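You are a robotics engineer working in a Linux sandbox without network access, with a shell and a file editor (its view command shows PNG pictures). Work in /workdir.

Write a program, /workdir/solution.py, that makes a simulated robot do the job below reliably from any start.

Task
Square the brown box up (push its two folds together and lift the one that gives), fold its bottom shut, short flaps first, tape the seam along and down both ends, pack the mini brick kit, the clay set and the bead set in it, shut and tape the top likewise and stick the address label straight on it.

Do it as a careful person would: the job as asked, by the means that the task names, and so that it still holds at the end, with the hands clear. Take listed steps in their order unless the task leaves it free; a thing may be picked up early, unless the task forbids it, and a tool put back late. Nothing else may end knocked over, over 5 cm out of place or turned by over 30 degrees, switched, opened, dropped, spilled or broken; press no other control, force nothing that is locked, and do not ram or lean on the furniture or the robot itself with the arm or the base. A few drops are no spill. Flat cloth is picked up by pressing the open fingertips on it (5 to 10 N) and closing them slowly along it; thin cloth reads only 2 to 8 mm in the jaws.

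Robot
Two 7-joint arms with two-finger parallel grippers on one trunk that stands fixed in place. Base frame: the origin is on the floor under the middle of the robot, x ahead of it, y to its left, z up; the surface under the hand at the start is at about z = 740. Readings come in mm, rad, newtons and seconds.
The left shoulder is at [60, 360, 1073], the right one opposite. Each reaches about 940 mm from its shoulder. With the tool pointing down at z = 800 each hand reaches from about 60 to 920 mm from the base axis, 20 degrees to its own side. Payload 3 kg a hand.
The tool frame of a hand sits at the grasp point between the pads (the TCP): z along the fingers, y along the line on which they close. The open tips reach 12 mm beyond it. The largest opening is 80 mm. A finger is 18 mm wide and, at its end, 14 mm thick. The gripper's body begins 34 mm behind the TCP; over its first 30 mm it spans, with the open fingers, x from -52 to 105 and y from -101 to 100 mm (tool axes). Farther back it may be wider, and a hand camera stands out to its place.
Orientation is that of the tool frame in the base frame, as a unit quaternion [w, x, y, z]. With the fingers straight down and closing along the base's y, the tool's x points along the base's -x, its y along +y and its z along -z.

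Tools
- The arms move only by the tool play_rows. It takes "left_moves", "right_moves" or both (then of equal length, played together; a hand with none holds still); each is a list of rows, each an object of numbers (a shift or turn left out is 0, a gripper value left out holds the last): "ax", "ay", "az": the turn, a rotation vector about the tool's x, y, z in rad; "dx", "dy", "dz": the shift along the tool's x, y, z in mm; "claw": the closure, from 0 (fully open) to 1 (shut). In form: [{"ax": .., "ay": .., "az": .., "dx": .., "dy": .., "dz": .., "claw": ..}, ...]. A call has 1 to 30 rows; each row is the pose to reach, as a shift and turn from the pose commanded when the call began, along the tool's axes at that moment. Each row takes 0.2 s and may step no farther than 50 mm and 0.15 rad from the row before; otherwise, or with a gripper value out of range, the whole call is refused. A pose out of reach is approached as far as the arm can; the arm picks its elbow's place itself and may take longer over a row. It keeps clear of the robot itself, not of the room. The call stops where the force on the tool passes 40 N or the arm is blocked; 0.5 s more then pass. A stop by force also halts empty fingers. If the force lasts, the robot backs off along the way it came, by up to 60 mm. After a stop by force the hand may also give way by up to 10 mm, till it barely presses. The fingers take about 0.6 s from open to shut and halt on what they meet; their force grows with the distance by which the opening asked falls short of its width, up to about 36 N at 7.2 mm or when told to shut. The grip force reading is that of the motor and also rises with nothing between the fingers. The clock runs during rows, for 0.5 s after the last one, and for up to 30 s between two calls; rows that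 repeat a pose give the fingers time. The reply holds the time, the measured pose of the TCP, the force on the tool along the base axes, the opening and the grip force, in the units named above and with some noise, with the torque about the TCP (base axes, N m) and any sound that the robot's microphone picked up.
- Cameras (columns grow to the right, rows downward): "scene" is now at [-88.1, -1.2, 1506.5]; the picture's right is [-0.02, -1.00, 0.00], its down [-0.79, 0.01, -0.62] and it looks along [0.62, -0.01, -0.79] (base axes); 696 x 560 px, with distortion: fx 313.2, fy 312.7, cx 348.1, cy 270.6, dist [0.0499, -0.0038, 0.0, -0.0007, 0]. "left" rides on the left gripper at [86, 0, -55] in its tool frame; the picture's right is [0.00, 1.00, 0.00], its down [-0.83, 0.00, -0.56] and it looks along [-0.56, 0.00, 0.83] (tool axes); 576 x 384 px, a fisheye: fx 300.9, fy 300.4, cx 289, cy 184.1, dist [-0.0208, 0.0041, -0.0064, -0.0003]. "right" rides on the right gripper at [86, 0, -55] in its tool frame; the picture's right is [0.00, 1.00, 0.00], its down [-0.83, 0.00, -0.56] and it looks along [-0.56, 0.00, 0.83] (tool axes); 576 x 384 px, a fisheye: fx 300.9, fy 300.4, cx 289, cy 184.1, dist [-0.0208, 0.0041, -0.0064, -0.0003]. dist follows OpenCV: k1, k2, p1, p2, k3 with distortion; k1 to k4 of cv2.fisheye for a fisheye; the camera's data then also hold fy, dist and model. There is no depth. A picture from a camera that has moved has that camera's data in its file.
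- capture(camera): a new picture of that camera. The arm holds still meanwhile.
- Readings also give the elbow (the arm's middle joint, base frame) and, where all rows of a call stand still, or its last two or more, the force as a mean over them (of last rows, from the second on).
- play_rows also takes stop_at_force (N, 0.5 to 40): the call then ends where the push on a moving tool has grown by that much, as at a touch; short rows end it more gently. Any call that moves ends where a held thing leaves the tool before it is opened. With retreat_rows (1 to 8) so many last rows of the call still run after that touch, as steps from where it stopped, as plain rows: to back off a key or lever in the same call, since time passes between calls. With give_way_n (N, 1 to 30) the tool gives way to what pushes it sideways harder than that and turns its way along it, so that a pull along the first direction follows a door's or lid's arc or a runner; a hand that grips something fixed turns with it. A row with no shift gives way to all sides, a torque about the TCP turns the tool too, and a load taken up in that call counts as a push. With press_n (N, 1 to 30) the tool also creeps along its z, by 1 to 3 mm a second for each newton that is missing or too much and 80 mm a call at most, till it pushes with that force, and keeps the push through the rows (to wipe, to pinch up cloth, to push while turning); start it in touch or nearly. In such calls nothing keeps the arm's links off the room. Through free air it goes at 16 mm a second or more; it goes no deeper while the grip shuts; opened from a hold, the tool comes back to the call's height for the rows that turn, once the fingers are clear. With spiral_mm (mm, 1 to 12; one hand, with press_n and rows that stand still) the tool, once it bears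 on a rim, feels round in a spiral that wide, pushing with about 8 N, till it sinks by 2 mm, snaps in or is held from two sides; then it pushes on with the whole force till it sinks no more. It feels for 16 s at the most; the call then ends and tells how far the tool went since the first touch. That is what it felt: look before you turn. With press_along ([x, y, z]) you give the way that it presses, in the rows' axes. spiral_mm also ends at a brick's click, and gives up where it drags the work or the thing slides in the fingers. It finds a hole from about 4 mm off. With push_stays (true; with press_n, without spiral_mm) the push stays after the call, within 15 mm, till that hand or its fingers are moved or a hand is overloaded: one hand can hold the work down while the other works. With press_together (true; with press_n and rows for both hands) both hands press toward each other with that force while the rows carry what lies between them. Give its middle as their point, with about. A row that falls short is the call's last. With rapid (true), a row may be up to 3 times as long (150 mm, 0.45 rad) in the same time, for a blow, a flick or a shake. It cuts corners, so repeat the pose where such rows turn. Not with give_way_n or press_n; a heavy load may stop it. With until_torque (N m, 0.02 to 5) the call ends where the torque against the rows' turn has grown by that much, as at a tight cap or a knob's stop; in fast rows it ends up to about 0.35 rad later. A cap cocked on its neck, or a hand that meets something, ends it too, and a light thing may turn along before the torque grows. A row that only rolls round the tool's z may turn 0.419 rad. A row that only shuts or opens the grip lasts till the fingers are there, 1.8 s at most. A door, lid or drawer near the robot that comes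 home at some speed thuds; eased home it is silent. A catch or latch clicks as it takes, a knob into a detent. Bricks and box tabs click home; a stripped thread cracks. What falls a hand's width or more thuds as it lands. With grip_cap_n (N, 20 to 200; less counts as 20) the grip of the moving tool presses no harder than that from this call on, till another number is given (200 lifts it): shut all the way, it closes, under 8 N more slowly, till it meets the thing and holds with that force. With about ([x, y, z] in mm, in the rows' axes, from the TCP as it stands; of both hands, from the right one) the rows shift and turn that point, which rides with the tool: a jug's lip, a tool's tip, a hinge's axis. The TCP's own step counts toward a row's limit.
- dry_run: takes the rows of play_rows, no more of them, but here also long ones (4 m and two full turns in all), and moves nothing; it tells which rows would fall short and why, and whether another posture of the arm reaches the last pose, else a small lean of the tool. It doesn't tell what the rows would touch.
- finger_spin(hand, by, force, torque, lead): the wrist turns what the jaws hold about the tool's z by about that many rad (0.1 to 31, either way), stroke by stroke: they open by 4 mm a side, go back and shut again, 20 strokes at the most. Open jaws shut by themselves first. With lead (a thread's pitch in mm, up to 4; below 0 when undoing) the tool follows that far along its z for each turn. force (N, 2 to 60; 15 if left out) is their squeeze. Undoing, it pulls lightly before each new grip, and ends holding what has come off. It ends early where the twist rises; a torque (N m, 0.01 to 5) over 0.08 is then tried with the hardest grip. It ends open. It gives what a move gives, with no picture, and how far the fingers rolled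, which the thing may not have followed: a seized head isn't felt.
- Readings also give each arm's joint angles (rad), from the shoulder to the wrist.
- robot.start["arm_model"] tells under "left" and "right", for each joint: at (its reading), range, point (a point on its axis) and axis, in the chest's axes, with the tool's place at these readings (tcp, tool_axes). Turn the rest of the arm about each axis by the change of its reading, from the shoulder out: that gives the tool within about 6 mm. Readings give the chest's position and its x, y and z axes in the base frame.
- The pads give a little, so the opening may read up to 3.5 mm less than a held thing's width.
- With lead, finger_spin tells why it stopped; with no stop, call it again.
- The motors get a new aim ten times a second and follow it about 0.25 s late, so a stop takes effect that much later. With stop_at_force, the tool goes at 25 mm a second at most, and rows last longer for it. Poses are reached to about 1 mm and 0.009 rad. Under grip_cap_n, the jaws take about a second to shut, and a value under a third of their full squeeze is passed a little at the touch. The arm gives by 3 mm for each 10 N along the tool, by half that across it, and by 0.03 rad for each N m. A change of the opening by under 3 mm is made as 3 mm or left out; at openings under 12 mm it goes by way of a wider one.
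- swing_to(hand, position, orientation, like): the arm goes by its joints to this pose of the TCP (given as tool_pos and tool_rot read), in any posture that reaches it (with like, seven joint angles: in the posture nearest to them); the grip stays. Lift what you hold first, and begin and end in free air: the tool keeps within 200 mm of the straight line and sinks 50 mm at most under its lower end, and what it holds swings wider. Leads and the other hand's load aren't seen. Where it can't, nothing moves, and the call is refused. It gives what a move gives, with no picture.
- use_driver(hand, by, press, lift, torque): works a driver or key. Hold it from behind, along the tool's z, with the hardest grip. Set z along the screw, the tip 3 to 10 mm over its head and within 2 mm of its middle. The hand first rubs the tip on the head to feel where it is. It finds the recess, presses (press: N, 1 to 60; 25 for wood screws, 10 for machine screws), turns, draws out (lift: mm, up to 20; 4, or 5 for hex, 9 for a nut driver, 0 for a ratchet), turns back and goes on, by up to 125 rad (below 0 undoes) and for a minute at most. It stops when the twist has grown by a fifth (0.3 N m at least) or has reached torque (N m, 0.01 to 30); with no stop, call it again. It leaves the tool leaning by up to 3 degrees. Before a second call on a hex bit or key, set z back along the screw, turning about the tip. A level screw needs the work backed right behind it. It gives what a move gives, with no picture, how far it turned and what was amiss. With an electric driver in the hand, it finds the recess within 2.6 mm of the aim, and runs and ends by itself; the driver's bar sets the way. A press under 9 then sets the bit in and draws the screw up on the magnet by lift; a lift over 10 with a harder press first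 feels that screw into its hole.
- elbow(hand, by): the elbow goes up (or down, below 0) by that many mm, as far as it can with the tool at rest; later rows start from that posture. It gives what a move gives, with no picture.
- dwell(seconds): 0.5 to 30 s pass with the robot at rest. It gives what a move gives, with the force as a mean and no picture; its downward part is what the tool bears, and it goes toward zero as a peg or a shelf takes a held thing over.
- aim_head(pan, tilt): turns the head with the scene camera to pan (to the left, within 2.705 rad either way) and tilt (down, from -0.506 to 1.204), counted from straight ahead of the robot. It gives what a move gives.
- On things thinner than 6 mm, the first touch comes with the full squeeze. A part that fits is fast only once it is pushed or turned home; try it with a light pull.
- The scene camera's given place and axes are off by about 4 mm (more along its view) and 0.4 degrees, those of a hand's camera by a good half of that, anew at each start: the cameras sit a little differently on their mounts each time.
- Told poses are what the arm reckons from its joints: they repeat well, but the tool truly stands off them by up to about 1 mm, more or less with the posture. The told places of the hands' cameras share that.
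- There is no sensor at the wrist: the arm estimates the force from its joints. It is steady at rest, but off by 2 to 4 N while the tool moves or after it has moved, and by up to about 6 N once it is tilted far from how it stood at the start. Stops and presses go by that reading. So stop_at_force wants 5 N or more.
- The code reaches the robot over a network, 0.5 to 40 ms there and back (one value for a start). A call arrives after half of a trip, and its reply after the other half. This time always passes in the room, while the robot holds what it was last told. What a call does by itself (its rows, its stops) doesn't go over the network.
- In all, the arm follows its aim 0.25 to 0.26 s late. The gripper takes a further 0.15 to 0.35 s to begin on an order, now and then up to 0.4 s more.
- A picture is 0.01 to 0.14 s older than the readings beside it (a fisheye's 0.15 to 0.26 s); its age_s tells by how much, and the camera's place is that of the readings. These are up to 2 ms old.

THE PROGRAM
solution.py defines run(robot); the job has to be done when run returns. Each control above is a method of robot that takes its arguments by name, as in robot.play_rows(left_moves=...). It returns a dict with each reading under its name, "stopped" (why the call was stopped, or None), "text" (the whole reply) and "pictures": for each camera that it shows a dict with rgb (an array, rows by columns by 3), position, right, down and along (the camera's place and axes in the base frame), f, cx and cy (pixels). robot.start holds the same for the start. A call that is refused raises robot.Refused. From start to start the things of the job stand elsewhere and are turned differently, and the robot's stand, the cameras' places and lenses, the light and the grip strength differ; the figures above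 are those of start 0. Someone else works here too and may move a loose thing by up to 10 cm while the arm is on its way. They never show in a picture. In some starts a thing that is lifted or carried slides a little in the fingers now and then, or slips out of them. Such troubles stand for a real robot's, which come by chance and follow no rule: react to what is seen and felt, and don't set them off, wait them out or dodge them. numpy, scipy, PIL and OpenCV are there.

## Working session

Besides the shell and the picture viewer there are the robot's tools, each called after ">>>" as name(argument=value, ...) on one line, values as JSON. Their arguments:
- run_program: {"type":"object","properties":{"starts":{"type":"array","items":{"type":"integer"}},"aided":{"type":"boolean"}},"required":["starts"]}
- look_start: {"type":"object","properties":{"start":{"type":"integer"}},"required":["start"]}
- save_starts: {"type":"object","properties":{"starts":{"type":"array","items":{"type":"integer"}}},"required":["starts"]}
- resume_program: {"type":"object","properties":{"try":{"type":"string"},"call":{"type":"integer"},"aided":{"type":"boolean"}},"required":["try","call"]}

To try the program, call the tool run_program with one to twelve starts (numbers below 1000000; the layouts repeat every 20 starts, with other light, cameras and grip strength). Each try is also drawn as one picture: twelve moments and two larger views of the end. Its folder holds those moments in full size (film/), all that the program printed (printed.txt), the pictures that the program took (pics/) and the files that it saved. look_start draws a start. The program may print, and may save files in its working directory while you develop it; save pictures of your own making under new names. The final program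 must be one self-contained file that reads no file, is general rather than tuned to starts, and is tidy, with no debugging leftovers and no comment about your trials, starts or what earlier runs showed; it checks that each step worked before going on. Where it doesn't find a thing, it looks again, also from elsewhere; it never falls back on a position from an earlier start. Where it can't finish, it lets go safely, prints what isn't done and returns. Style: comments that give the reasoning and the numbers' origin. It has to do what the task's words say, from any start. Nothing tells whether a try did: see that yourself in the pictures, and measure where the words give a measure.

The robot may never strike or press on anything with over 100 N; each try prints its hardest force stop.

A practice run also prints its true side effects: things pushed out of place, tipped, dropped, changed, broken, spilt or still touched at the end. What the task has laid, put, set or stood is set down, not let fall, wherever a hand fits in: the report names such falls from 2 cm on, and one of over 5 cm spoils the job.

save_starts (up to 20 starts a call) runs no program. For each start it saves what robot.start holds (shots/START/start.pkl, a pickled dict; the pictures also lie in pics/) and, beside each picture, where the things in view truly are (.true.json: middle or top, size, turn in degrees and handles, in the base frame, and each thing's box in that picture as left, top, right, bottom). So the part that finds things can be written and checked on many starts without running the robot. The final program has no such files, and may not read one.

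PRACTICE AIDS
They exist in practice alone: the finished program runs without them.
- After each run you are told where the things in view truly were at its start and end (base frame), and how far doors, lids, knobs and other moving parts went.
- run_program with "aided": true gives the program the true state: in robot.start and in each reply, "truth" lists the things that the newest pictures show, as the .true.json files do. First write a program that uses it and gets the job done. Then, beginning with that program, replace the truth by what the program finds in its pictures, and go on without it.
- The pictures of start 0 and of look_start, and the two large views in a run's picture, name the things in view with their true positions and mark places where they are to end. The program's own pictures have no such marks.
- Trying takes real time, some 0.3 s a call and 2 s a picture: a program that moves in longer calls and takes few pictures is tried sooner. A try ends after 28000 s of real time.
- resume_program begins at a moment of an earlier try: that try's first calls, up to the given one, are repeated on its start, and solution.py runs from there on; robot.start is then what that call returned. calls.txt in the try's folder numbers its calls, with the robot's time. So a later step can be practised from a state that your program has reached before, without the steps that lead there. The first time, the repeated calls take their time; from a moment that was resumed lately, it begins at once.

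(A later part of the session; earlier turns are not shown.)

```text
truly, at the start (base frame, mm): brown box middle [549.0, -15.0, 742.0], turned -64.0 degrees; mini brick kit middle [418.0, 356.0, 760.0], turned -161.0 degrees; brown box inside top [509.0, -35.0, 828.0], turned -64.0 degrees; clay set middle [454.0, 195.0, 760.0], turned -158.0 degrees; bead set middle [729.0, 137.0, 757.0], turned -4.0 degrees; address label middle [692.0, 251.0, 815.0], turned -87.0 degrees; brown box left bottom flap middle [453.0, -23.0, 749.0], turned to 0.0 degrees (shut 90.0, open 0.0); brown box front bottom flap middle [465.0, -56.0, 742.0], turned to 0.0 degrees (shut 90.0, open 0.0); brown box left wall middle [534.0, 16.0, 749.0], turned to 2.0 degrees (shut 90.0, open 0.0); brown box back bottom flap middle [540.0, -209.0, 752.0], turned to 0.0 degrees (shut 90.0, open 0.0); brown box back wall middle [624.0, -168.0, 752.0], turned to 178.0 degrees (shut 90.0, open 0.0); brown box left top flap middle [615.0, 56.0, 749.0], turned to 0.0 degrees (shut 90.0, open 0.0); brown box front top flap middle [633.0, 26.0, 742.0], turned to 0.0 degrees (shut 90.0, open 0.0); brown box back top flap middle [708.0, -126.0, 752.0], turned to 0.0 degrees (shut 90.0, open 0.0); label feeder middle [717.0, 252.0, 777.0], turned -87.0 degrees; red tape gun middle [594.0, -440.0, 769.0], turned 19.0 degrees
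truly, at the end (base frame, mm): brown box middle [581.0, -84.0, 742.0], turned -64.0 degrees; mini brick kit middle [418.0, 356.0, 760.0], turned -161.0 degrees; brown box inside top [541.0, -103.0, 828.0], turned -64.0 degrees; clay set middle [455.0, 275.0, 760.0], turned -155.0 degrees; bead set middle [729.0, 137.0, 757.0], turned -4.0 degrees; address label middle [692.0, 251.0, 815.0], turned -87.0 degrees; brown box back bottom flap middle [538.0, -209.0, 887.0], turned to 0.0 degrees (shut 90.0, open 0.0); brown box back wall middle [622.0, -168.0, 887.0], turned to 123.6 degrees (shut 90.0, open 0.0); brown box back top flap middle [706.0, -126.0, 887.0], turned to 0.0 degrees (shut 90.0, open 0.0); brown box right bottom flap middle [575.0, -274.0, 813.0], turned to -0.0 degrees (shut 90.0, open 0.0); brown box left bottom flap middle [467.0, -56.0, 816.0], turned to 0.0 degrees (shut 90.0, open 0.0); brown box left wall middle [548.0, -17.0, 816.0], turned to 56.4 degrees (shut 90.0, open 0.0); brown box right top flap middle [736.0, -195.0, 813.0], turned to -0.0 degrees (shut 90.0, open 0.0); brown box front bottom flap middle [497.0, -125.0, 742.0], turned to 0.2 degrees (shut 90.0, open 0.0); brown box left top flap middle [628.0, 23.0, 816.0], turned to 0.0 degrees (shut 90.0, open 0.0)
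truly, parts that move: brown box left bottom flap turns from 90 (shut) to 0 (open) degrees: 0 at the start, 0 to 0 on the way, 0 at the end; brown box front bottom flap turns from 90 (shut) to 0 (open) degrees: 0 at the start, 0 to 0.2 on the way, 0.2 at the end; brown box left wall turns from 90 (shut) to 0 (open) degrees: 2 at the start, 2 to 118.2 on the way, 56.4 at the end; brown box back bottom flap turns from 90 (shut) to 0 (open) degrees: 0 at the start, 0 to 0 on the way, 0 at the end; brown box back wall turns from 90 (shut) to 0 (open) degrees: 178 at the start, 61.8 to 178 on the way, 123.6 at the end; brown box left top flap turns from 90 (shut) to 0 (open) degrees: 0 at the start, 0 to 0 on the way, 0 at the end; brown box front top flap turns from 90 (shut) to 0 (open) degrees: 0 at the start, 0 to 0.2 on the way, 0.2 at the end; brown box back top flap turns from 90 (shut) to 0 (open) degrees: 0 at the start, 0 to 0 on the way, 0 at the end
[3 set_creases call 51] Could not square the box up: stopped in row 18 (right hand): the force on the tool passed its limit at 41 N (the readings are from after the stop); the commanded pose is now the measured one.
Could not square the box up: the brown box was not found.
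Could not square the box up: the brown box was not found.
Not done: square the box up; turn its bottom up; fold the bottom's short flaps; shut and tape the bottom; put the tape gun back; lay the box down; stand it up; draw it near; open its top wide; pack the brick kit; pack the clay set; pack the bead set; fold the top's short flaps; shut and tape the top; put the tape gun back; stick the label on; press the label on.

start 75: the program ran to its end; ended at 906 s after 714 calls; force stops 0; side effects: none; picture: runs/058_start75/film.png
truly, at the start (base frame, mm): brown box middle [420.0, -55.0, 742.0], turned -90.0 degrees; mini brick kit middle [308.0, 217.0, 760.0], turned 74.0 degrees; brown box inside top [375.0, -55.0, 828.0], turned -90.0 degrees; clay set middle [408.0, 239.0, 760.0], turned 96.0 degrees; bead set middle [647.0, -61.0, 757.0], turned 80.0 degrees; address label middle [520.0, 220.0, 815.0], turned -90.0 degrees; brown box back top flap middle [514.0, -225.0, 752.0], turned to 0.0 degrees (shut 90.0, open 0.0); brown box back wall middle [420.0, -225.0, 752.0], turned to 178.0 degrees (shut 90.0, open 0.0); label feeder middle [546.0, 220.0, 777.0], turned -90.0 degrees; brown box front top flap middle [514.0, -55.0, 742.0], turned to 0.0 degrees (shut 90.0, open 0.0); brown box left top flap middle [510.0, -20.0, 749.0], turned to 0.0 degrees (shut 90.0, open 0.0); brown box left wall middle [420.0, -20.0, 749.0], turned to 2.0 degrees (shut 90.0, open 0.0); brown box back bottom flap middle [326.0, -225.0, 752.0], turned to 0.0 degrees (shut 90.0, open 0.0); brown box front bottom flap middle [326.0, -55.0, 742.0], turned to 0.0 degrees (shut 90.0, open 0.0); box leaflet middle [819.0, -160.0, 873.0], turned -90.0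 degrees; brown box left bottom flap middle [330.0, -20.0, 749.0], turned to 0.0 degrees (shut 90.0, open 0.0)
truly, at the end (base frame, mm): brown box middle [510.0, -177.0, 792.0], turned -112.0 degrees; address label middle [387.0, -131.0, 845.0], turned 159.0 degrees; brown box left top flap middle [459.0, -73.0, 839.0], turned to 89.9 degrees (shut 90.0, open 0.0); brown box right top flap middle [399.0, -219.0, 839.0], turned to 89.9 degrees (shut 90.0, open 0.0); brown box left wall middle [474.0, -33.0, 792.0], turned to 88.8 degrees (shut 90.0, open 0.0); brown box front top flap middle [470.0, -161.0, 843.0], turned to 90.2 degrees (shut 90.0, open 0.0); brown box right wall middle [384.0, -259.0, 792.0], turned to 88.8 degrees (shut 90.0, open 0.0); red tape gun middle [429.0, -492.0, 769.0], turned 11.0 degrees; brown box back top flap middle [388.0, -132.0, 843.0], turned to 90.2 degrees (shut 90.0, open 0.0); label feeder middle [546.0, 220.0, 777.0], turned -90.0 degrees; brown box back wall middle [348.0, -116.0, 792.0], turned to 91.2 degrees (shut 90.0, open 0.0)
truly, parts that move: brown box back top flap turns from 90 (shut) to 0 (open) degrees: 0 at the start, -83 to 90.3 on the way, 90.2 at the end; brown box back wall turns from 90 (shut) to 0 (open) degrees: 178 at the start, 45.2 to 178 on the way, 91.2 at the end; brown box front top flap turns from 90 (shut) to 0 (open) degrees: 0 at the start, -81.9 to 90.5 on the way, 90.2 at the end; brown box left top flap turns from 90 (shut) to 0 (open) degrees: 0 at the start, 0 to 120.7 on the way, 89.9 at the end; brown box left wall turns from 90 (shut) to 0 (open) degrees: 2 at the start, 2 to 134.8 on the way, 88.8 at the end; brown box back bottom flap turns from 90 (shut) to 0 (open) degrees: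 0 at the start, 0 to 90.5 on the way, 90 at the end; brown box front bottom flap turns from 90 (shut) to 0 (open) degrees: 0 at the start, 0 to 90.4 on the way, 90 at the end; brown box left bottom flap turns from 90 (shut) to 0 (open) degrees: 0 at the start, 0 to 164.9 on the way, 89.7 at the end
The box is packed, taped and labelled.

start 76: the program ran to its end; ended at 573 s after 491 calls; force stops 4, the hardest at 40 N; side effects: none; picture: runs/058_start76/film.png
truly, at the start (base frame, mm): brown box middle [452.0, -43.0, 742.0], turned -96.0 degrees; mini brick kit middle [445.0, 237.0, 760.0], turned 88.0 degrees; brown box inside top [407.0, -38.0, 828.0], turned -96.0 degrees; clay set middle [548.0, 193.0, 760.0], turned 78.0 degrees; bead set middle [655.0, -250.0, 757.0], turned 125.0 degrees; address label middle [670.0, 152.0, 815.0], turned -70.0 degrees; brown box back top flap middle [527.0, -221.0, 752.0], turned to 0.0 degrees (shut 90.0, open 0.0); brown box back wall middle [434.0, -211.0, 752.0], turned to 178.0 degrees (shut 90.0, open 0.0); brown box back bottom flap middle [341.0, -202.0, 752.0], turned to 0.0 degrees (shut 90.0, open 0.0); brown box front top flap middle [545.0, -52.0, 742.0], turned to 0.0 degrees (shut 90.0, open 0.0); brown box left top flap middle [545.0, -17.0, 749.0], turned to 0.0 degrees (shut 90.0, open 0.0); red tape gun middle [542.0, -513.0, 769.0], turned 18.0 degrees; brown box left wall middle [456.0, -8.0, 749.0], turned to 2.0 degrees (shut 90.0, open 0.0); label feeder middle [694.0, 161.0, 777.0], turned -70.0 degrees; brown box front bottom flap middle [359.0, -33.0, 742.0], turned to 0.0 degrees (shut 90.0, open 0.0); brown box left bottom flap middle [366.0, 2.0, 749.0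], turned to 0.0 degrees (shut 90.0, open 0.0)
truly, at the end (base frame, mm): brown box middle [474.0, -144.0, 915.0], turned -101.0 degrees; mini brick kit middle [445.0, 237.0, 760.0], turned 88.0 degrees; brown box inside top [517.0, -152.0, 829.0], turned -101.0 degrees; clay set middle [548.0, 193.0, 760.0], turned 78.0 degrees; bead set middle [700.0, -253.0, 757.0], turned 125.0 degrees; address label middle [670.0, 152.0, 815.0], turned -70.0 degrees; brown box front top flap middle [381.0, -126.0, 914.0], turned to 1.6 degrees (shut 90.0, open 0.0); brown box front bottom flap middle [523.0, -153.0, 872.0], turned to 90.2 degrees (shut 90.0, open 0.0); brown box right top flap middle [363.0, -248.0, 829.0], turned to 1.4 degrees (shut 90.0, open 0.0); brown box left top flap middle [407.0, -10.0, 828.0], turned to 1.4 degrees (shut 90.0, open 0.0); brown box right wall middle [451.0, -265.0, 829.0], turned to 88.6 degrees (shut 90.0, open 0.0); brown box left wall middle [495.0, -26.0, 828.0], turned to 88.6 degrees (shut 90.0, open 0.0); brown box back bottom flap middle [523.0, -157.0, 785.0], turned to 89.8 degrees (shut 90.0, open 0.0); brown box back top flap middle [381.0, -130.0, 743.0], turned to 1.2 degrees (shut 90.0, open 0.0); brown box back wall middle [473.0, -148.0, 742.0], turned to 91.4 degrees (shut 90.0, open 0.0)
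truly, parts that move: brown box back top flap turns from 90 (shut) to 0 (open) degrees: 0 at the start, 0 to 6.8 on the way, 1.2 at the end; brown box back wall turns from 90 (shut) to 0 (open) degrees: 178 at the start, 45.9 to 178 on the way, 91.4 at the end; brown box back bottom flap turns from 90 (shut) to 0 (open) degrees: 0 at the start, 0 to 90.5 on the way, 89.8 at the end; brown box front top flap turns from 90 (shut) to 0 (open) degrees: 0 at the start, -0.6 to 8.3 on the way, 1.6 at the end; brown box left top flap turns from 90 (shut) to 0 (open) degrees: 0 at the start, 0 to 6.7 on the way, 1.4 at the end; brown box left wall turns from 90 (shut) to 0 (open) degrees: 2 at the start, 2 to 134.1 on the way, 88.6 at the end; brown box front bottom flap turns from 90 (shut) to 0 (open) degrees: 0 at the start, 0 to 90.5 on the way, 90.2 at the end; brown box left bottom flap turns from 90 (shut) to 0 (open) degrees: 0 at the start, 0 to 166 on the way, 90.9 at the end
[14 stand_up call 305] Could not stand it up: stopped in row 21 (right hand): the force on the tool passed its limit at 40 N (the readings are from after the stop); the commanded pose is now the measured one.
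[16 splay call 419] Could not open its top wide: stopped in row 8 (right hand): the force on the tool passed its limit at 40 N (the readings are from after the stop); the commanded pose is now the measured one.
[16 splay call 449] Could not open its top wide: stopped in row 8 (right hand): the force on the tool passed its limit at 40 N (the readings are from after the stop); the commanded pose is now the measured one.
[16 splay call 480] Could not open its top wide: stopped in row 8 (right hand): the force on the tool passed its limit at 40 N (the readings are from after the stop); the commanded pose is now the measured one.
Not done: open its top wide; pack the brick kit; pack the clay set; pack the bead set; fold the top's short flaps; shut and tape the top; put the tape gun back; stick the label on; press the label on.

start 77: the program ran to its end; ended at 822 s after 650 calls; force stops 0; side effects: none; picture: runs/058_start77/film.png
truly, at the start (base frame, mm): brown box middle [513.0, -89.0, 742.0], turned -104.0 degrees; mini brick kit middle [374.0, 169.0, 760.0], turned -88.0 degrees; brown box inside top [469.0, -79.0, 828.0], turned -104.0 degrees; clay set middle [485.0, 138.0, 760.0], turned 101.0 degrees; bead set middle [701.0, -311.0, 757.0], turned -66.0 degrees; address label middle [639.0, 183.0, 815.0], turned -117.0 degrees; brown box back wall middle [473.0, -254.0, 752.0], turned to 178.0 degrees (shut 90.0, open 0.0); brown box back top flap middle [564.0, -276.0, 752.0], turned to 0.0 degrees (shut 90.0, open 0.0); label feeder middle [662.0, 171.0, 777.0], turned -117.0 degrees; brown box back bottom flap middle [382.0, -232.0, 752.0], turned to 0.0 degrees (shut 90.0, open 0.0); brown box front top flap middle [604.0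, -111.0, 742.0], turned to 0.0 degrees (shut 90.0, open 0.0); brown box left wall middle [521.0, -55.0, 749.0], turned to 2.0 degrees (shut 90.0, open 0.0); brown box left top flap middle [608.0, -76.0, 749.0], turned to 0.0 degrees (shut 90.0, open 0.0); brown box front bottom flap middle [422.0, -67.0, 742.0], turned to 0.0 degrees (shut 90.0, open 0.0); brown box left bottom flap middle [434.0, -34.0, 749.0], turned to 0.0 degrees (shut 90.0, open 0.0); red tape gun middle [605.0, -533.0, 769.0], turned 6.0 degrees
truly, at the end (base frame, mm): brown box middle [509.0, -174.0, 792.0], turned -112.0 degrees; address label middle [379.0, -141.0, 845.0], turned 159.0 degrees; brown box left top flap middle [458.0, -71.0, 839.0], turned to 89.9 degrees (shut 90.0, open 0.0); brown box right top flap middle [397.0, -216.0, 839.0], turned to 89.9 degrees (shut 90.0, open 0.0); brown box left wall middle [472.0, -31.0, 792.0], turned to 88.2 degrees (shut 90.0, open 0.0); brown box front top flap middle [469.0, -158.0, 843.0], turned to 90.2 degrees (shut 90.0, open 0.0); brown box back top flap middle [386.0, -130.0, 843.0], turned to 90.2 degrees (shut 90.0, open 0.0); brown box right wall middle [382.0, -257.0, 792.0], turned to 88.2 degrees (shut 90.0, open 0.0); label feeder middle [663.0, 171.0, 777.0], turned -116.0 degrees; red tape gun middle [599.0, -527.0, 769.0], turned 7.0 degrees; brown box back wall middle [346.0, -114.0, 792.0], turned to 91.8 degrees (shut 90.0, open 0.0)
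truly, parts that move: brown box back wall turns from 90 (shut) to 0 (open) degrees: 178 at the start, 45.4 to 178 on the way, 91.8 at the end; brown box back top flap turns from 90 (shut) to 0 (open) degrees: 0 at the start, -82.7 to 90.3 on the way, 90.2 at the end; brown box back bottom flap turns from 90 (shut) to 0 (open) degrees: 0 at the start, 0 to 90.5 on the way, 90 at the end; brown box front top flap turns from 90 (shut) to 0 (open) degrees: 0 at the start, -81.2 to 90.4 on the way, 90.2 at the end; brown box left wall turns from 90 (shut) to 0 (open) degrees: 2 at the start, 2 to 134.6 on the way, 88.2 at the end; brown box left top flap turns from 90 (shut) to 0 (open) degrees: 0 at the start, 0 to 116.6 on the way, 89.9 at the end; brown box front bottom flap turns from 90 (shut) to 0 (open) degrees: 0 at the start, 0 to 90.4 on the way, 90 at the end; brown box left bottom flap turns from 90 (shut) to 0 (open) degrees: 0 at the start, 0 to 159.8 on the way, 89.7 at the end
The box is packed, taped and labelled.

start 78: the program ran to its end; ended at 539 s after 430 calls; force stops 3, the hardest at 49 N; side effects: none; picture: runs/058_start78/film.png
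truly, at the start (base frame, mm): brown box middle [394.0, -231.0, 742.0], turned -86.0 degrees; mini brick kit middle [315.0, 156.0, 760.0], turned -86.0 degrees; brown box inside top [349.0, -234.0, 828.0], turned -86.0 degrees; clay set middle [414.0, 227.0, 760.0], turned 109.0 degrees; bead set middle [642.0, -91.0, 757.0], turned 178.0 degrees; address label middle [437.0, 11.0, 815.0], turned -104.0 degrees; brown box back top flap middle [499.0, -394.0, 752.0], turned to 0.0 degrees (shut 90.0, open 0.0); brown box back wall middle [405.0, -400.0, 752.0], turned to 178.0 degrees (shut 90.0, open 0.0); red tape gun middle [463.0, -612.0, 769.0], turned 25.0 degrees; label feeder middle [463.0, 5.0, 777.0], turned -104.0 degrees; brown box front top flap middle [487.0, -225.0, 742.0], turned to 0.0 degrees (shut 90.0, open 0.0); brown box back bottom flap middle [311.0, -407.0, 752.0], turned to 0.0 degrees (shut 90.0, open 0.0); brown box left top flap middle [481.0, -190.0, 749.0], turned to 0.0 degrees (shut 90.0, open 0.0); brown box left wall middle [391.0, -196.0, 749.0], turned to 2.0 degrees (shut 90.0, open 0.0); brown box front bottom flap middle [300.0, -237.0, 742.0], turned to 0.0 degrees (shut 90.0, open 0.0); brown box left bottom flap middle [302.0, -202.0, 749.0], turned to 0.0 degrees (shut 90.0, open 0.0)
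truly, at the end (base frame, mm): brown box middle [532.0, -235.0, 792.0], turned -117.0 degrees; mini brick kit middle [315.0, 156.0, 760.0], turned -86.0 degrees; brown box inside top [455.0, -195.0, 748.0], turned -117.0 degrees; clay set middle [414.0, 227.0, 760.0], turned 109.0 degrees; bead set middle [647.0, -34.0, 757.0], turned 150.0 degrees; address label middle [437.0, 11.0, 815.0], turned -104.0 degrees; brown box back top flap middle [340.0, -142.0, 861.0], turned to -65.4 degrees (shut 90.0, open 0.0); brown box front top flap middle [569.0, -254.0, 855.0], turned to -74.1 degrees (shut 90.0, open 0.0); brown box right top flap middle [398.0, -306.0, 882.0], turned to -0.0 degrees (shut 90.0, open 0.0); brown box left top flap middle [509.0, -89.0, 882.0], turned to 0.0 degrees (shut 90.0, open 0.0); brown box back wall middle [375.0, -160.0, 792.0], turned to 91.7 degrees (shut 90.0, open 0.0); brown box right wall middle [398.0, -306.0, 792.0], turned to 88.3 degrees (shut 90.0, open 0.0); brown box left wall middle [509.0, -89.0, 792.0], turned to 88.3 degrees (shut 90.0, open 0.0); brown box back bottom flap middle [414.0, -179.0, 742.0], turned to 90.0 degrees (shut 90.0, open 0.0); brown box front bottom flap middle [493.0, -215.0, 742.0], turned to 90.2 degrees (shut 90.0, open 0.0); label feeder middle [463.0, 5.0, 777.0], turned -104.0 degrees
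truly, parts that move: brown box back top flap turns from 90 (shut) to 0 (open) degrees: 0 at the start, -116.7 to 6.2 on the way, -65.4 at the end; brown box back wall turns from 90 (shut) to 0 (open) degrees: 178 at the start, 45.3 to 178 on the way, 91.7 at the end; brown box front top flap turns from 90 (shut) to 0 (open) degrees: 0 at the start, -131.4 to 1.4 on the way, -74.1 at the end; brown box back bottom flap turns from 90 (shut) to 0 (open) degrees: 0 at the start, 0 to 90.4 on the way, 90 at the end; brown box left top flap turns from 90 (shut) to 0 (open) degrees: 0 at the start, 0 to 0 on the way, 0 at the end; brown box left wall turns from 90 (shut) to 0 (open) degrees: 2 at the start, 2 to 134.7 on the way, 88.3 at the end; brown box front bottom flap turns from 90 (shut) to 0 (open) degrees: 0 at the start, 0 to 90.4 on the way, 90.2 at the end; brown box left bottom flap turns from 90 (shut) to 0 (open) degrees: 0 at the start, 0 to 163.8 on the way, 89.9 at the end
[16 splay call 366] Could not open its top wide: stopped in row 22 (left hand): the force on the tool passed its limit at 44 N (the readings are from after the stop); the commanded pose is now the measured one.
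[16 splay call 395] Could not open its top wide: stopped in row 21 (left hand): the force on the tool passed its limit at 47 N (the readings are from after the stop); the commanded pose is now the measured one.
[16 splay call 424] Could not open its top wide: stopped in row 22 (left hand): the force on the tool passed its limit at 49 N (the readings are from after the stop); the commanded pose is now the measured one.
Not done: open its top wide; pack the brick kit; pack the clay set; pack the bead set; fold the top's short flaps; shut and tape the top; put the tape gun back; stick the label on; press the label on.

start 79: the program ran to its end; ended at 906 s after 716 calls; force stops 0; side effects: none; picture: runs/058_start79/film.png
truly, at the start (base frame, mm): brown box middle [529.0, -124.0, 742.0], turned -110.0 degrees; mini brick kit middle [379.0, 134.0, 760.0], turned -94.0 degrees; brown box inside top [487.0, -108.0, 828.0], turned -110.0 degrees; clay set middle [510.0, 141.0, 760.0], turned -116.0 degrees; bead set middle [772.0, -132.0, 757.0], turned 101.0 degrees; address label middle [702.0, 155.0, 815.0], turned -91.0 degrees; label feeder middle [728.0, 155.0, 777.0], turned -91.0 degrees; brown box back wall middle [469.0, -283.0, 752.0], turned to 178.0 degrees (shut 90.0, open 0.0); brown box back bottom flap middle [382.0, -250.0, 752.0], turned to 0.0 degrees (shut 90.0, open 0.0); brown box left wall middle [541.0, -91.0, 749.0], turned to 2.0 degrees (shut 90.0, open 0.0); brown box front bottom flap middle [441.0, -91.0, 742.0], turned to 0.0 degrees (shut 90.0, open 0.0); brown box back top flap middle [557.0, -316.0, 752.0], turned to 0.0 degrees (shut 90.0, open 0.0); brown box left bottom flap middle [457.0, -60.0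, 749.0], turned to 0.0 degrees (shut 90.0, open 0.0); brown box front top flap middle [617.0, -157.0, 742.0], turned to 0.0 degrees (shut 90.0, open 0.0); brown box left top flap middle [625.0, -123.0, 749.0], turned to 0.0 degrees (shut 90.0, open 0.0)
truly, at the end (base frame, mm): brown box middle [511.0, -176.0, 792.0], turned -112.0 degrees; address label middle [396.0, -134.0, 845.0], turned 158.0 degrees; brown box left top flap middle [460.0, -73.0, 839.0], turned to 89.9 degrees (shut 90.0, open 0.0); brown box right top flap middle [400.0, -219.0, 839.0], turned to 89.9 degrees (shut 90.0, open 0.0); brown box left wall middle [475.0, -33.0, 792.0], turned to 88.9 degrees (shut 90.0, open 0.0); brown box front top flap middle [471.0, -161.0, 843.0], turned to 90.2 degrees (shut 90.0, open 0.0); brown box right wall middle [385.0, -259.0, 792.0], turned to 88.9 degrees (shut 90.0, open 0.0); brown box back top flap middle [389.0, -131.0, 843.0], turned to 90.2 degrees (shut 90.0, open 0.0); red tape gun middle [591.0, -552.0, 769.0], turned 21.0 degrees; brown box back wall middle [349.0, -115.0, 792.0], turned to 91.1 degrees (shut 90.0, open 0.0); label feeder middle [728.0, 155.0, 777.0], turned -91.0 degrees
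truly, parts that move: brown box back wall turns from 90 (shut) to 0 (open) degrees: 178 at the start, 45.1 to 178 on the way, 91.1 at the end; brown box back bottom flap turns from 90 (shut) to 0 (open) degrees: 0 at the start, 0 to 90.5 on the way, 90 at the end; brown box left wall turns from 90 (shut) to 0 (open) degrees: 2 at the start, 2 to 134.9 on the way, 88.9 at the end; brown box front bottom flap turns from 90 (shut) to 0 (open) degrees: 0 at the start, 0 to 90.5 on the way, 90 at the end; brown box back top flap turns from 90 (shut) to 0 (open) degrees: 0 at the start, -82.9 to 90.3 on the way, 90.2 at the end; brown box left bottom flap turns from 90 (shut) to 0 (open) degrees: 0 at the start, 0 to 164 on the way, 89.8 at the end; brown box front top flap turns from 90 (shut) to 0 (open) degrees: 0 at the start, -81.6 to 90.5 on the way, 90.2 at the end; brown box left top flap turns from 90 (shut) to 0 (open) degrees: 0 at the start, -0.1 to 121.3 on the way, 89.9 at the end
[22 fetch_gun call 487] Could not shut and tape the top: stopped in row 5 (right hand): the held thing left the tool; the commanded pose is now the measured one.
The box is packed, taped and labelled.
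```

```bash
cd /workdir; cat src/5_paths.py
```

```text
# ---------------------------------------------------------------------------------- the paths
# Each function gives poses, most of them for both hands as {hand: [pose, ...]}.  The planner checks
# the very poses that are played later.
TOE, HEEL = vec(-9, 0, 12), vec(9, 0, 12)  # the fingertips' edges away from the camera and on its side
SIDES = {"left": 1, "right": -1}           # the left hand takes the box's +u end and its near side
HOME = {"left": (vec(490, 120, 1120), lean(X, -20)), "right": (vec(500, -440, 1120), lean(X, -20))}


class Laden(dict):
    """Paths on which both hands hold one load, so that neither arm may get stuck."""


class Among(dict):
    """Paths that reach down among obstacles, which the arms too have to keep off."""

    def __init__(self, obstacles, paths):
        super().__init__(paths)
        self.obstacles = obstacles


def both(poses):
    """From a list of {hand: pose} to {hand: list of poses}."""
    return {hand: [pose[hand] for pose in poses] for hand in poses[0]}


def alone(hand, path):
    """Paths for one hand at work and the other 300 mm or more to its side."""
    other = HANDS[1 - HANDS.index(hand)]
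    outward = SIDES[other] * Y
    crowding = max((p - HOME[other][0]) @ outward for p, _ in path) + 300
    return {hand: path, other: [shifted(HOME[other], outward * max(crowding, 0))] * len(path)}


def vantage(place, hand):
    """A hand beside a place, from where its camera looks down on it."""
    x = min(place[0] + 55, 540)
    return vec(x, place[1] + SIDES[hand] * 240, 1130), lean(X, (place[0] + 55 - x) / 6 - 20)


def folds(place, angle=FLAT_ANGLE, squeeze=0.0, height=0.0):
    """Fingers at the two folds of the flat box at `place`, as it opens to a parallelogram of `angle`.

    A push on a board's outer corner holds the box shut, one on the crease opens it.  So the left
    fingers lean forward and put their edge on the crease, 3.5 mm over the table, and the right ones
    lean back, off the lower corner.  The right fold rises straight up and the left one is pushed under
    it, so that the hands and the box keep to the patch of table that the flat box covered.  Meanwhile
    it is held just off the table, on which it would wedge.  From 80 degrees on, the left wall leans on that
    gripper's body instead of its fingers, so that the box is past upright (about 103 degrees) at `angle` 90.
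    """
    u = heading(place[2])
    height += np.interp(angle, (7, 14, 45, 80), (0, 4, 4, 0))
    left = vec(place[0], place[1], TABLE + height) + u * (FLAT_LONG - min(170 * (1 - cosd(angle)), 130) - squeeze / 2)
    tip = float(np.interp(angle, (35, 70), (8, 28)))  # keeps the gripper's body off the rising wall
    back, below = (float(np.interp(angle, (10, 45, 90), values)) for values in ((10, 0, 0), (7, 7, 12)))
    span = 240 + 170 * cosd(angle) + 2 * BOARD * sind(angle) + 10 * sind(back) - squeeze
    return {"left": put(left + Z * (0.7 + 18 * sind(tip)), lean(-u, tip), TOE),
            "right": put(left - u * span + Z * (BOARD + 170 * sind(angle) - below), lean(u, -back), TOE)}


def on_flat(place, height):
    """Both hands' fingertips over the flat box's walls, to slide it by."""
    u = heading(place[2])
    return {hand: put(vec(place[0], place[1], TABLE + 10 + height) + s * u * 110, lean(-s * u), 12 * Z)
            for hand, s in SIDES.items()}


def opened(place):
    """Where `folds` leaves the box."""
    centre = vec(place[0], place[1], 0) + heading(place[2]) * (FLAT_LONG - 130 - HALF_LONG)
    return Box((centre[0], centre[1], place[2]), 90)


def overfold(box, sunk=0.0):
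    """The right hand's body rides on the top wall and shears the lying box over to 135 degrees.

    It begins `sunk` mm lower than the top of the square box, as the walls already lean.
    """
    foot = vec(box.place[0], box.place[1], TABLE) - box.u * (HALF_LONG - BOARD)
    heights = np.interp(range(0, 41, 5), (0, 25, 40), (139 - sunk, 135, 126))
    return [(foot + box.u * (2.5 * tip - 13) + Z * up, lean(box.u, -tip)) for tip, up in zip(range(0, 41, 5), heights)]


def stepping_back(pose, box):
    """The left hand's way out from under the leaning box."""
    return [shifted(pose, box.u * 30 + Z * 15), shifted(pose, box.u * 110 + Z * 270)]


def squaring(place):
    """The hands' whole way from over the flat box till its creases are set."""
    paths = both([folds(place, squeeze=-16, height=height) for height in (110, 0)]
                 + [folds(place, angle) for angle in range(15, 91, 15)])
    shear, away = overfold(opened(place)), stepping_back(paths["left"][-1], opened(place))
    return {"left": paths["left"] + away + away[-1:] * len(shear), "right": paths["right"] + shear[:1] * 2 + shear}


class Carry:
    """The box between the fingertips of both hands, on its way from one place and tilt to another.

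    The hands lean in by 43 degrees, the least that keeps their bodies off the end walls, and roll with
    the box about its long axis.  `spot` is the point of the end wall that they hold (across, along the
    tube): as high as it can be at both ends of the way, which keeps the hands above the other things.
    """

    CLAW = 0.62
    LIFT = TABLE + 255  # turning, the flaps' corners sweep a circle of 163 mm, which has to pass over the feeder

    def __init__(self, box, goal, roll):
        self.box, self.goal, self.roll = box, goal, roll
        self.spot = (-45, 26) if goal.tilt == 0 else (-35, -15)

    def hands(self, share, gap, rise=0.0, height=None):
        """Both hands when that share of the way is done, `gap` off the walls."""
        centre = self.box.centre + (self.goal.centre - self.box.centre) * share
        centre[2] = (centre[2] if height is None else height) + rise
        u = heading(self.box.place[2] + (self.goal.place[2] - self.box.place[2]) * share)
        tilt = (self.goal.tilt - self.box.tilt) * share
        point = centre + turn(u, self.box.tilt + tilt) @ (np.cross(u, Z) * self.spot[0] + Z * self.spot[1])
        return {hand: put(point + s * u * (HALF_LONG + gap), turn(u, self.roll + tilt) @ lean(-s * u, 43), TOE)
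                for hand, s in SIDES.items()}

    def arrive(self):
        return [self.hands(0, 45, 110), self.hands(0, 16, 25), self.hands(0, 8)]

    def travel(self, gap):
        return [self.hands(share, gap, height=self.LIFT) for share in np.linspace(0, 1, 7)] + [self.hands(1, gap, 12)]

    def leave(self, share):
        return [self.hands(share, 12), self.hands(share, 18, 25), self.hands(share, 45, 110)]

    def whole(self):
        return Laden(both(self.arrive() + self.travel(0) + self.leave(1)))


def first_hold(place):
    """The hands' way to the ends of the box that was squared at `place`."""
    box = opened(place)
    return Laden(both(Carry(box, box.moved(box.place, 180), -20).arrive()))


def pinch_flap(box, hand, end, height=0.0):
    """A hand astride the upper edge of its own long flap of the upright box, the camera toward one end."""
    return (box.centre - SIDES[hand] * box.v * (HALF_WIDE - BOARD / 2) + Z * (LONG_HINGE + FLAP - 10 + height),
            lean(end * box.u))


def on_flap(angle, radius, thickness=BOARD / 2):
    """(inward, up) from a flap's crease to a point on its outer face, when it is folded in by `angle`."""
    return radius * sind(angle) - thickness * cosd(angle), radius * cosd(angle) + thickness * sind(angle)


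def short_flaps(box, track):
    """Open hands, upright, whose inner fingers follow a track (inward, up) from the short flaps' creases."""
    crease = box.centre + Z * SHORT_HINGE
    return [{hand: put(crease + s * box.u * (HALF_LONG - BOARD / 2 - inward) + Z * up, lean(box.v), vec(0, -s * 54, 12))
             for hand, s in SIDES.items()} for inward, up in track]


def far_flap(box, track):
    """The right hand, whose fingertips follow a track (inward, up) from the far long flap's crease.

    It leans away more and more, which leaves the left hand room to come down on the seam.
    """
    crease = box.centre + Z * LONG_HINGE + box.v * (HALF_WIDE - BOARD / 2) - box.u * 55
    return [put(crease - box.v * inward + Z * up, lean(-box.v, np.interp(inward, (-30, 30), (30, 42))), TOE)
            for inward, up in track]


# Fingertips go round with a flap instead of sliding on it: rubber on card grips too well to slide under load.
SHORT_TRACK = [(-20, 125), (-9, 55), (8, 54), (22, 46), (33, 30), (37, 12), (37, 0), (35, -12)]
DEEP_TRACK = [(33, -24), (30, -30), (26, -33), (22, -35)]  # on to 170 degrees: a crease gives back 42 % of its fold
LONG_TRACK = [(-45, 115), (-9, 58), (10, 56), (28, 45), (42, 25), (46, 9)]
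# A splayed flap is taken from below: the fingertips come in so low that they miss its edge, then rise under it.
SCOOP_TRACK = [(-110, 110), (-102, -24), (-73, -24)] + [on_flap(angle, radius) for angle, radius in (
    (-92, 73), (-74, 73), (-56, 73), (-38, 72), (-20, 68), (-2, 62))] + LONG_TRACK[2:]


def splay(box):
    """Both hands bend the long flaps outward from inside, and then rise off them.

    They begin leaning, which keeps the wrists apart, and end upright, which keeps the cameras off the flaps.
    """
    track = [(-60, 170, 16), (14, 115, 16), (13, 56, 16)]
    track += [(*on_flap(-angle, np.interp(angle, (10, 60), (54, 46)), -2), max(0, 16 - angle / 3))
              for angle in (10, 30, 50, 70, 90, 110, 130, 145)]
    crease = box.centre + Z * LONG_HINGE
    return [{hand: put(crease - s * box.v * (HALF_WIDE - BOARD / 2 - inward) + Z * up, lean(s * box.v, tip), HEEL)
             for hand, s in SIDES.items()} for inward, up, tip in track + [(-34, -24, 0), (-40, -5, 0), (-40, 60, 0)]]


def over_short_flaps(box, height):
    """The open left hand with a finger on the end of each short flap, leaning away from the far side."""
    return put(box.centre + Z * (SHORT_HINGE + height) - box.v * 42, lean(box.v, 20), TOE)


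def near_flap(box, angle, press=0.0):
    """The open left hand with one finger on the near long flap and one past its edge, as the flap stands at `angle`.

    When the flap is down, the second finger lies on the far flap, so one hand holds both.  The hand
    leans to the near side by 38 degrees, under the right arm that will reach across for the taping.
    """
    crease = box.centre + Z * (LONG_HINGE - press) - box.v * (HALF_WIDE - BOARD / 2) - box.u * 52
    across, normal = box.v * sind(angle) + Z * cosd(angle), Z * sind(angle) - box.v * cosd(angle)
    y = box.u * cosd(20) + across * sind(20)
    z = lean(box.v * cosd(20) - box.u * sind(20), 38)[:, 2]
    z = unit(z - y * (y @ z))
    x = np.cross(y, z)
    radius = np.interp(angle, (-108, -30, 0, 45, 90), (96, 86, 80, 84, 93))  # the first finger stays 12 mm inside the edge
    return put(crease + across * radius + normal * (BOARD / 2 + 9 * abs(x @ normal)), np.column_stack([x, y, z]), 12 * Z)


def near_way(box):
    """The left hand's way to the near flap, standing or splayed, and round with it till it is nearly down."""
    if not box.splayed:
        poses = [near_flap(box, angle) for angle in (-8, 12, 34, 52, 52, 64, 75, 85)]
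        return [shifted(poses[0], Z * 50 - box.v * 25)] + poses
    poses = [near_flap(box, angle) for angle in (-108, *range(-90, 76, 15), 85)]
    return [shifted(poses[0], Z * 135 - box.v * 35), shifted(poses[0], -box.v * 30)] + poses


def long_flaps(box):
    """The right hand folds the far flap and holds it while the left one brings the near flap down.

    The empty box would slide away from one hand, so standing flaps are begun together.  Splayed ones
    take turns, and the left hand holds the short flaps down till the far one lies on them.
    """
    right, left = far_flap(box, LONG_TRACK), near_way(box)
    if box.splayed:
        right = far_flap(box, SCOOP_TRACK[:1] + SCOOP_TRACK)
        left = [over_short_flaps(box, height) for height in [55] + [0] * len(SCOOP_TRACK) + [110]] + left
    return {"left": left, "right": right + right[-1:] * (len(left) - len(right))}


def beside_seam(box, height):
    """The left hand on the near flap, clear of the 60 mm wide gun that runs along the seam."""
    return put(box.top - box.v * 58 + box.u * 10 + Z * height, lean(box.v, 45), HEEL)


# The gun's weight can turn it in the fingers till its handle lies under the camera, 18.5 degrees from
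# square.  So it is taken with the hand already leaning that way.
GUN_GRASP = (GUN_GRIP, lean(X, 17.5))
LEG = 49  # the tape goes this far down each end: nearly half-way, where the other side's tape ends
# Tape takes from about 4 N on, and a weak grip is prised open by 0.65 N m.  On the first end the gun
# hangs, and the finger at its roll braces it.  On the last end it lies as flat as the gripper's body
# allows over the table, which makes the push's lever short.
FIRST_PITCH, LAST_PITCH = 86, 8


def gun_pose(box, along, up, pitch):
    """The hand that holds the gun with its roller's axis `along` the seam (from the middle) and `up` from the top.

    The gun runs from the +u end to the -u end.  `pitch` is the angle between its handle and that way.
    """
    x, y = box.u * cosd(pitch) - Z * sind(pitch), box.u * sind(pitch) + Z * cosd(pitch)
    R = np.column_stack([x, y, np.cross(x, y)])
    return box.top - box.u * along + Z * up + R @ (GUN_GRASP[0] - GUN_ROLLER), R @ GUN_GRASP[1]


def grasp_at(place, grasp):
    """A pose given in a thing's axes, when that thing lies at `place`."""
    R = turn(Z, place[2])
    return vec(place[0], place[1], TABLE) + R @ grasp[0], R @ grasp[1]


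def gun_level(box, along, beyond, height):
    """The gun as it is carried, `beyond` the seam.

    Its handle lies on the lower finger and its roll leans on the upper one, so friction need not bear its 5 N.
    """
    position, R = gun_pose(box, along, 0, -15)
    return vec(*(position + box.v * beyond)[:2], height), R


def gun_way(box, place):
    """The hand that holds the gun, from its place till it is turned up, as low over the table as the hand can be."""
    take = grasp_at(place, GUN_GRASP)
    return [take, shifted(take, Z * 45), gun_level(box, 200, 70, TABLE + 145)]


def gun_over(box):
    """The gun's way on from there: past the hand on the flaps, and down in front of the first end."""
    height = box.top[2] + 135
    return [gun_level(box, 200, 70, height), gun_level(box, -185, 50, height),
            shifted(gun_pose(box, -185, 80, 35), box.v * 25), gun_pose(box, -175, 10, FIRST_PITCH)]


def peering(pose, height):
    """A hand over its grasp on a set, but 25 mm along it, which brings the set's near end well into the camera's picture."""
    return shifted(raised(pose, TABLE + height), pose[1][:, 0] * 25)


def set_grasp(thing, place, end, others):
    """How a set at `place` is held across its middle, with the camera toward one end; and the room that leaves.

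    The big ones are held by only their top 11 mm, as that lets them reach farthest into the box.  The
    hand is rolled a little where that keeps its body off a neighbour.
    """
    width = SETS[thing.name][2]
    grasps = [(Z * up, turn(X, roll) @ lean(end * X))
              for up in ((26, 35) if thing.name == "bead set" else (41,)) for roll in (0, 6, -6)]
    poses = [grasp_at(place, grasp) for grasp in grasps]
    rooms = [min(others.room(swept([peering(pose, 62), pose], hand_points(width + 14))), 5) for pose in poses]
    return grasps[np.argmax(rooms)], max(rooms)


def on_set(thing, place, along, R):
    """Fingertips on the top of a set at `place`, so far along it from its middle."""
    return put(vec(place[0], place[1], TABLE + SETS[thing.name][3]) + heading(place[2]) * along, R, TOE)


def into_box(box, name, grasp, end, height):
    """The hand that holds a set `height` over the place where it lets go.

    The gripper's body is wider than the box, so the two big sets are lowered till it meets the rim.
    They go side by side, with the hand rolled by 7 degrees so that the body's inner end dips into the
    box.  The small one goes across on top, between the ends of the short flaps, with the body inside.
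    """
    if name == "bead set":
        return vec(*box.place[:2], TABLE + 2 * BOARD + 40 + height) + grasp[0], lean(end * box.v)
    side = -1 if name == "brick kit" else 1
    return box.top + box.v * side * 28 + Z * (height - 42), turn(box.u, -7 * side) @ lean(end * box.u)


def gun_run(box):
    """The gun's way up the first end, along the seam and down the other end, roughly."""
    return [gun_pose(box, *stop) for stop in (
        (-165, -LEG, FIRST_PITCH), (-135, -LEG, FIRST_PITCH), (-135, 0, FIRST_PITCH), (-96, 12, 68), (-96, 12, 68),
        (123, 12, 40), (135, -10, LAST_PITCH), (135, -LEG, LAST_PITCH), (140, -LEG, 55), (175, -LEG, 55))]


def taping(box, gun, lead=()):
    """Both hands till the gun is back in its place.

    The left one follows `lead`, holds the flaps and later makes way; the right one fetches the gun and tapes.
    """
    fetch, run = gun_way(box, gun), gun_over(box) + gun_run(box)
    return {"left": [*lead] + [near_flap(box, 90)] * (len(fetch) + 9) + [beside_seam(box, 0)] * (len(fetch) + 6),
            "right": [raised(fetch[0], 1100)] * (len(lead) + 1) + fetch + run + fetch[::-1]}


def shutting(box, gun):
    """The left arm folds and holds the flaps in one posture; the right one has one for the flap and one for the gun."""
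    flaps = long_flaps(box)
    return [taping(box, gun, flaps["left"]), flaps]


PINCH = 16  # mm of the label that go between the pads, of the 24 that stand out from the feeder


def edge_on(tip, toward, pitch, side):
    """A hand with one finger over the other, its tip at `tip`, that points `pitch` below a level direction."""
    z, x = toward * cosd(pitch) - Z * sind(pitch), side * np.cross(Z, toward)
    return put(tip, np.column_stack([x, np.cross(z, x), z]), 12 * Z)


def peeling(place, side):
    """The hand's way to the label's free end, and off the feeder with it.

    It points 42 degrees down, which keeps its body off the table.  The fingertips come in from behind, rise as
    the label's end tips into the pads' plane (there they shut), and peel it up and toward its far end.
    """
    out = heading(place[2])
    tip = vec(place[0], place[1], TABLE + FEEDER_HEIGHT) + out * (LABEL_LENGTH / 2 - PINCH)
    return [edge_on(tip + out * back + Z * up, -out, 42, side) for back, up in (
        (40, 60), (40, 0), (0, 0), (-5, 17), (-10, 31), (-17, 48), (-25, 72), (-28, 120), (-28, 215))]


def label_middle(box):
    """The leaflet shows the label along the seam, in the middle of one flap."""
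    return box.top - box.v * 43


def laying(box, hand, side):
    """The label hangs from the fingers till its far end touches, and is laid back from there.

    After the eighth pose the fingers open and slip off its end.  At 55 degrees the gripper's body just
    passes the box's end.
    """
    back = SIDES[hand] * box.u
    return [edge_on(label_middle(box) + back * along + Z * up, -back, 55, side) for along, up in (
        (-20, 140), (-20, 100), (-18, 90), (-6, 82), (6, 70), (16, 56), (24, 42), (30, 27),
        (38, 23), (48, 22), (65, 24), (75, 60))]


def on_label(box, end, along, height):
    """Upright fingers, side by side across the label."""
    return put(label_middle(box) + box.u * along + Z * height, lean(end * box.u), 12 * Z)
```

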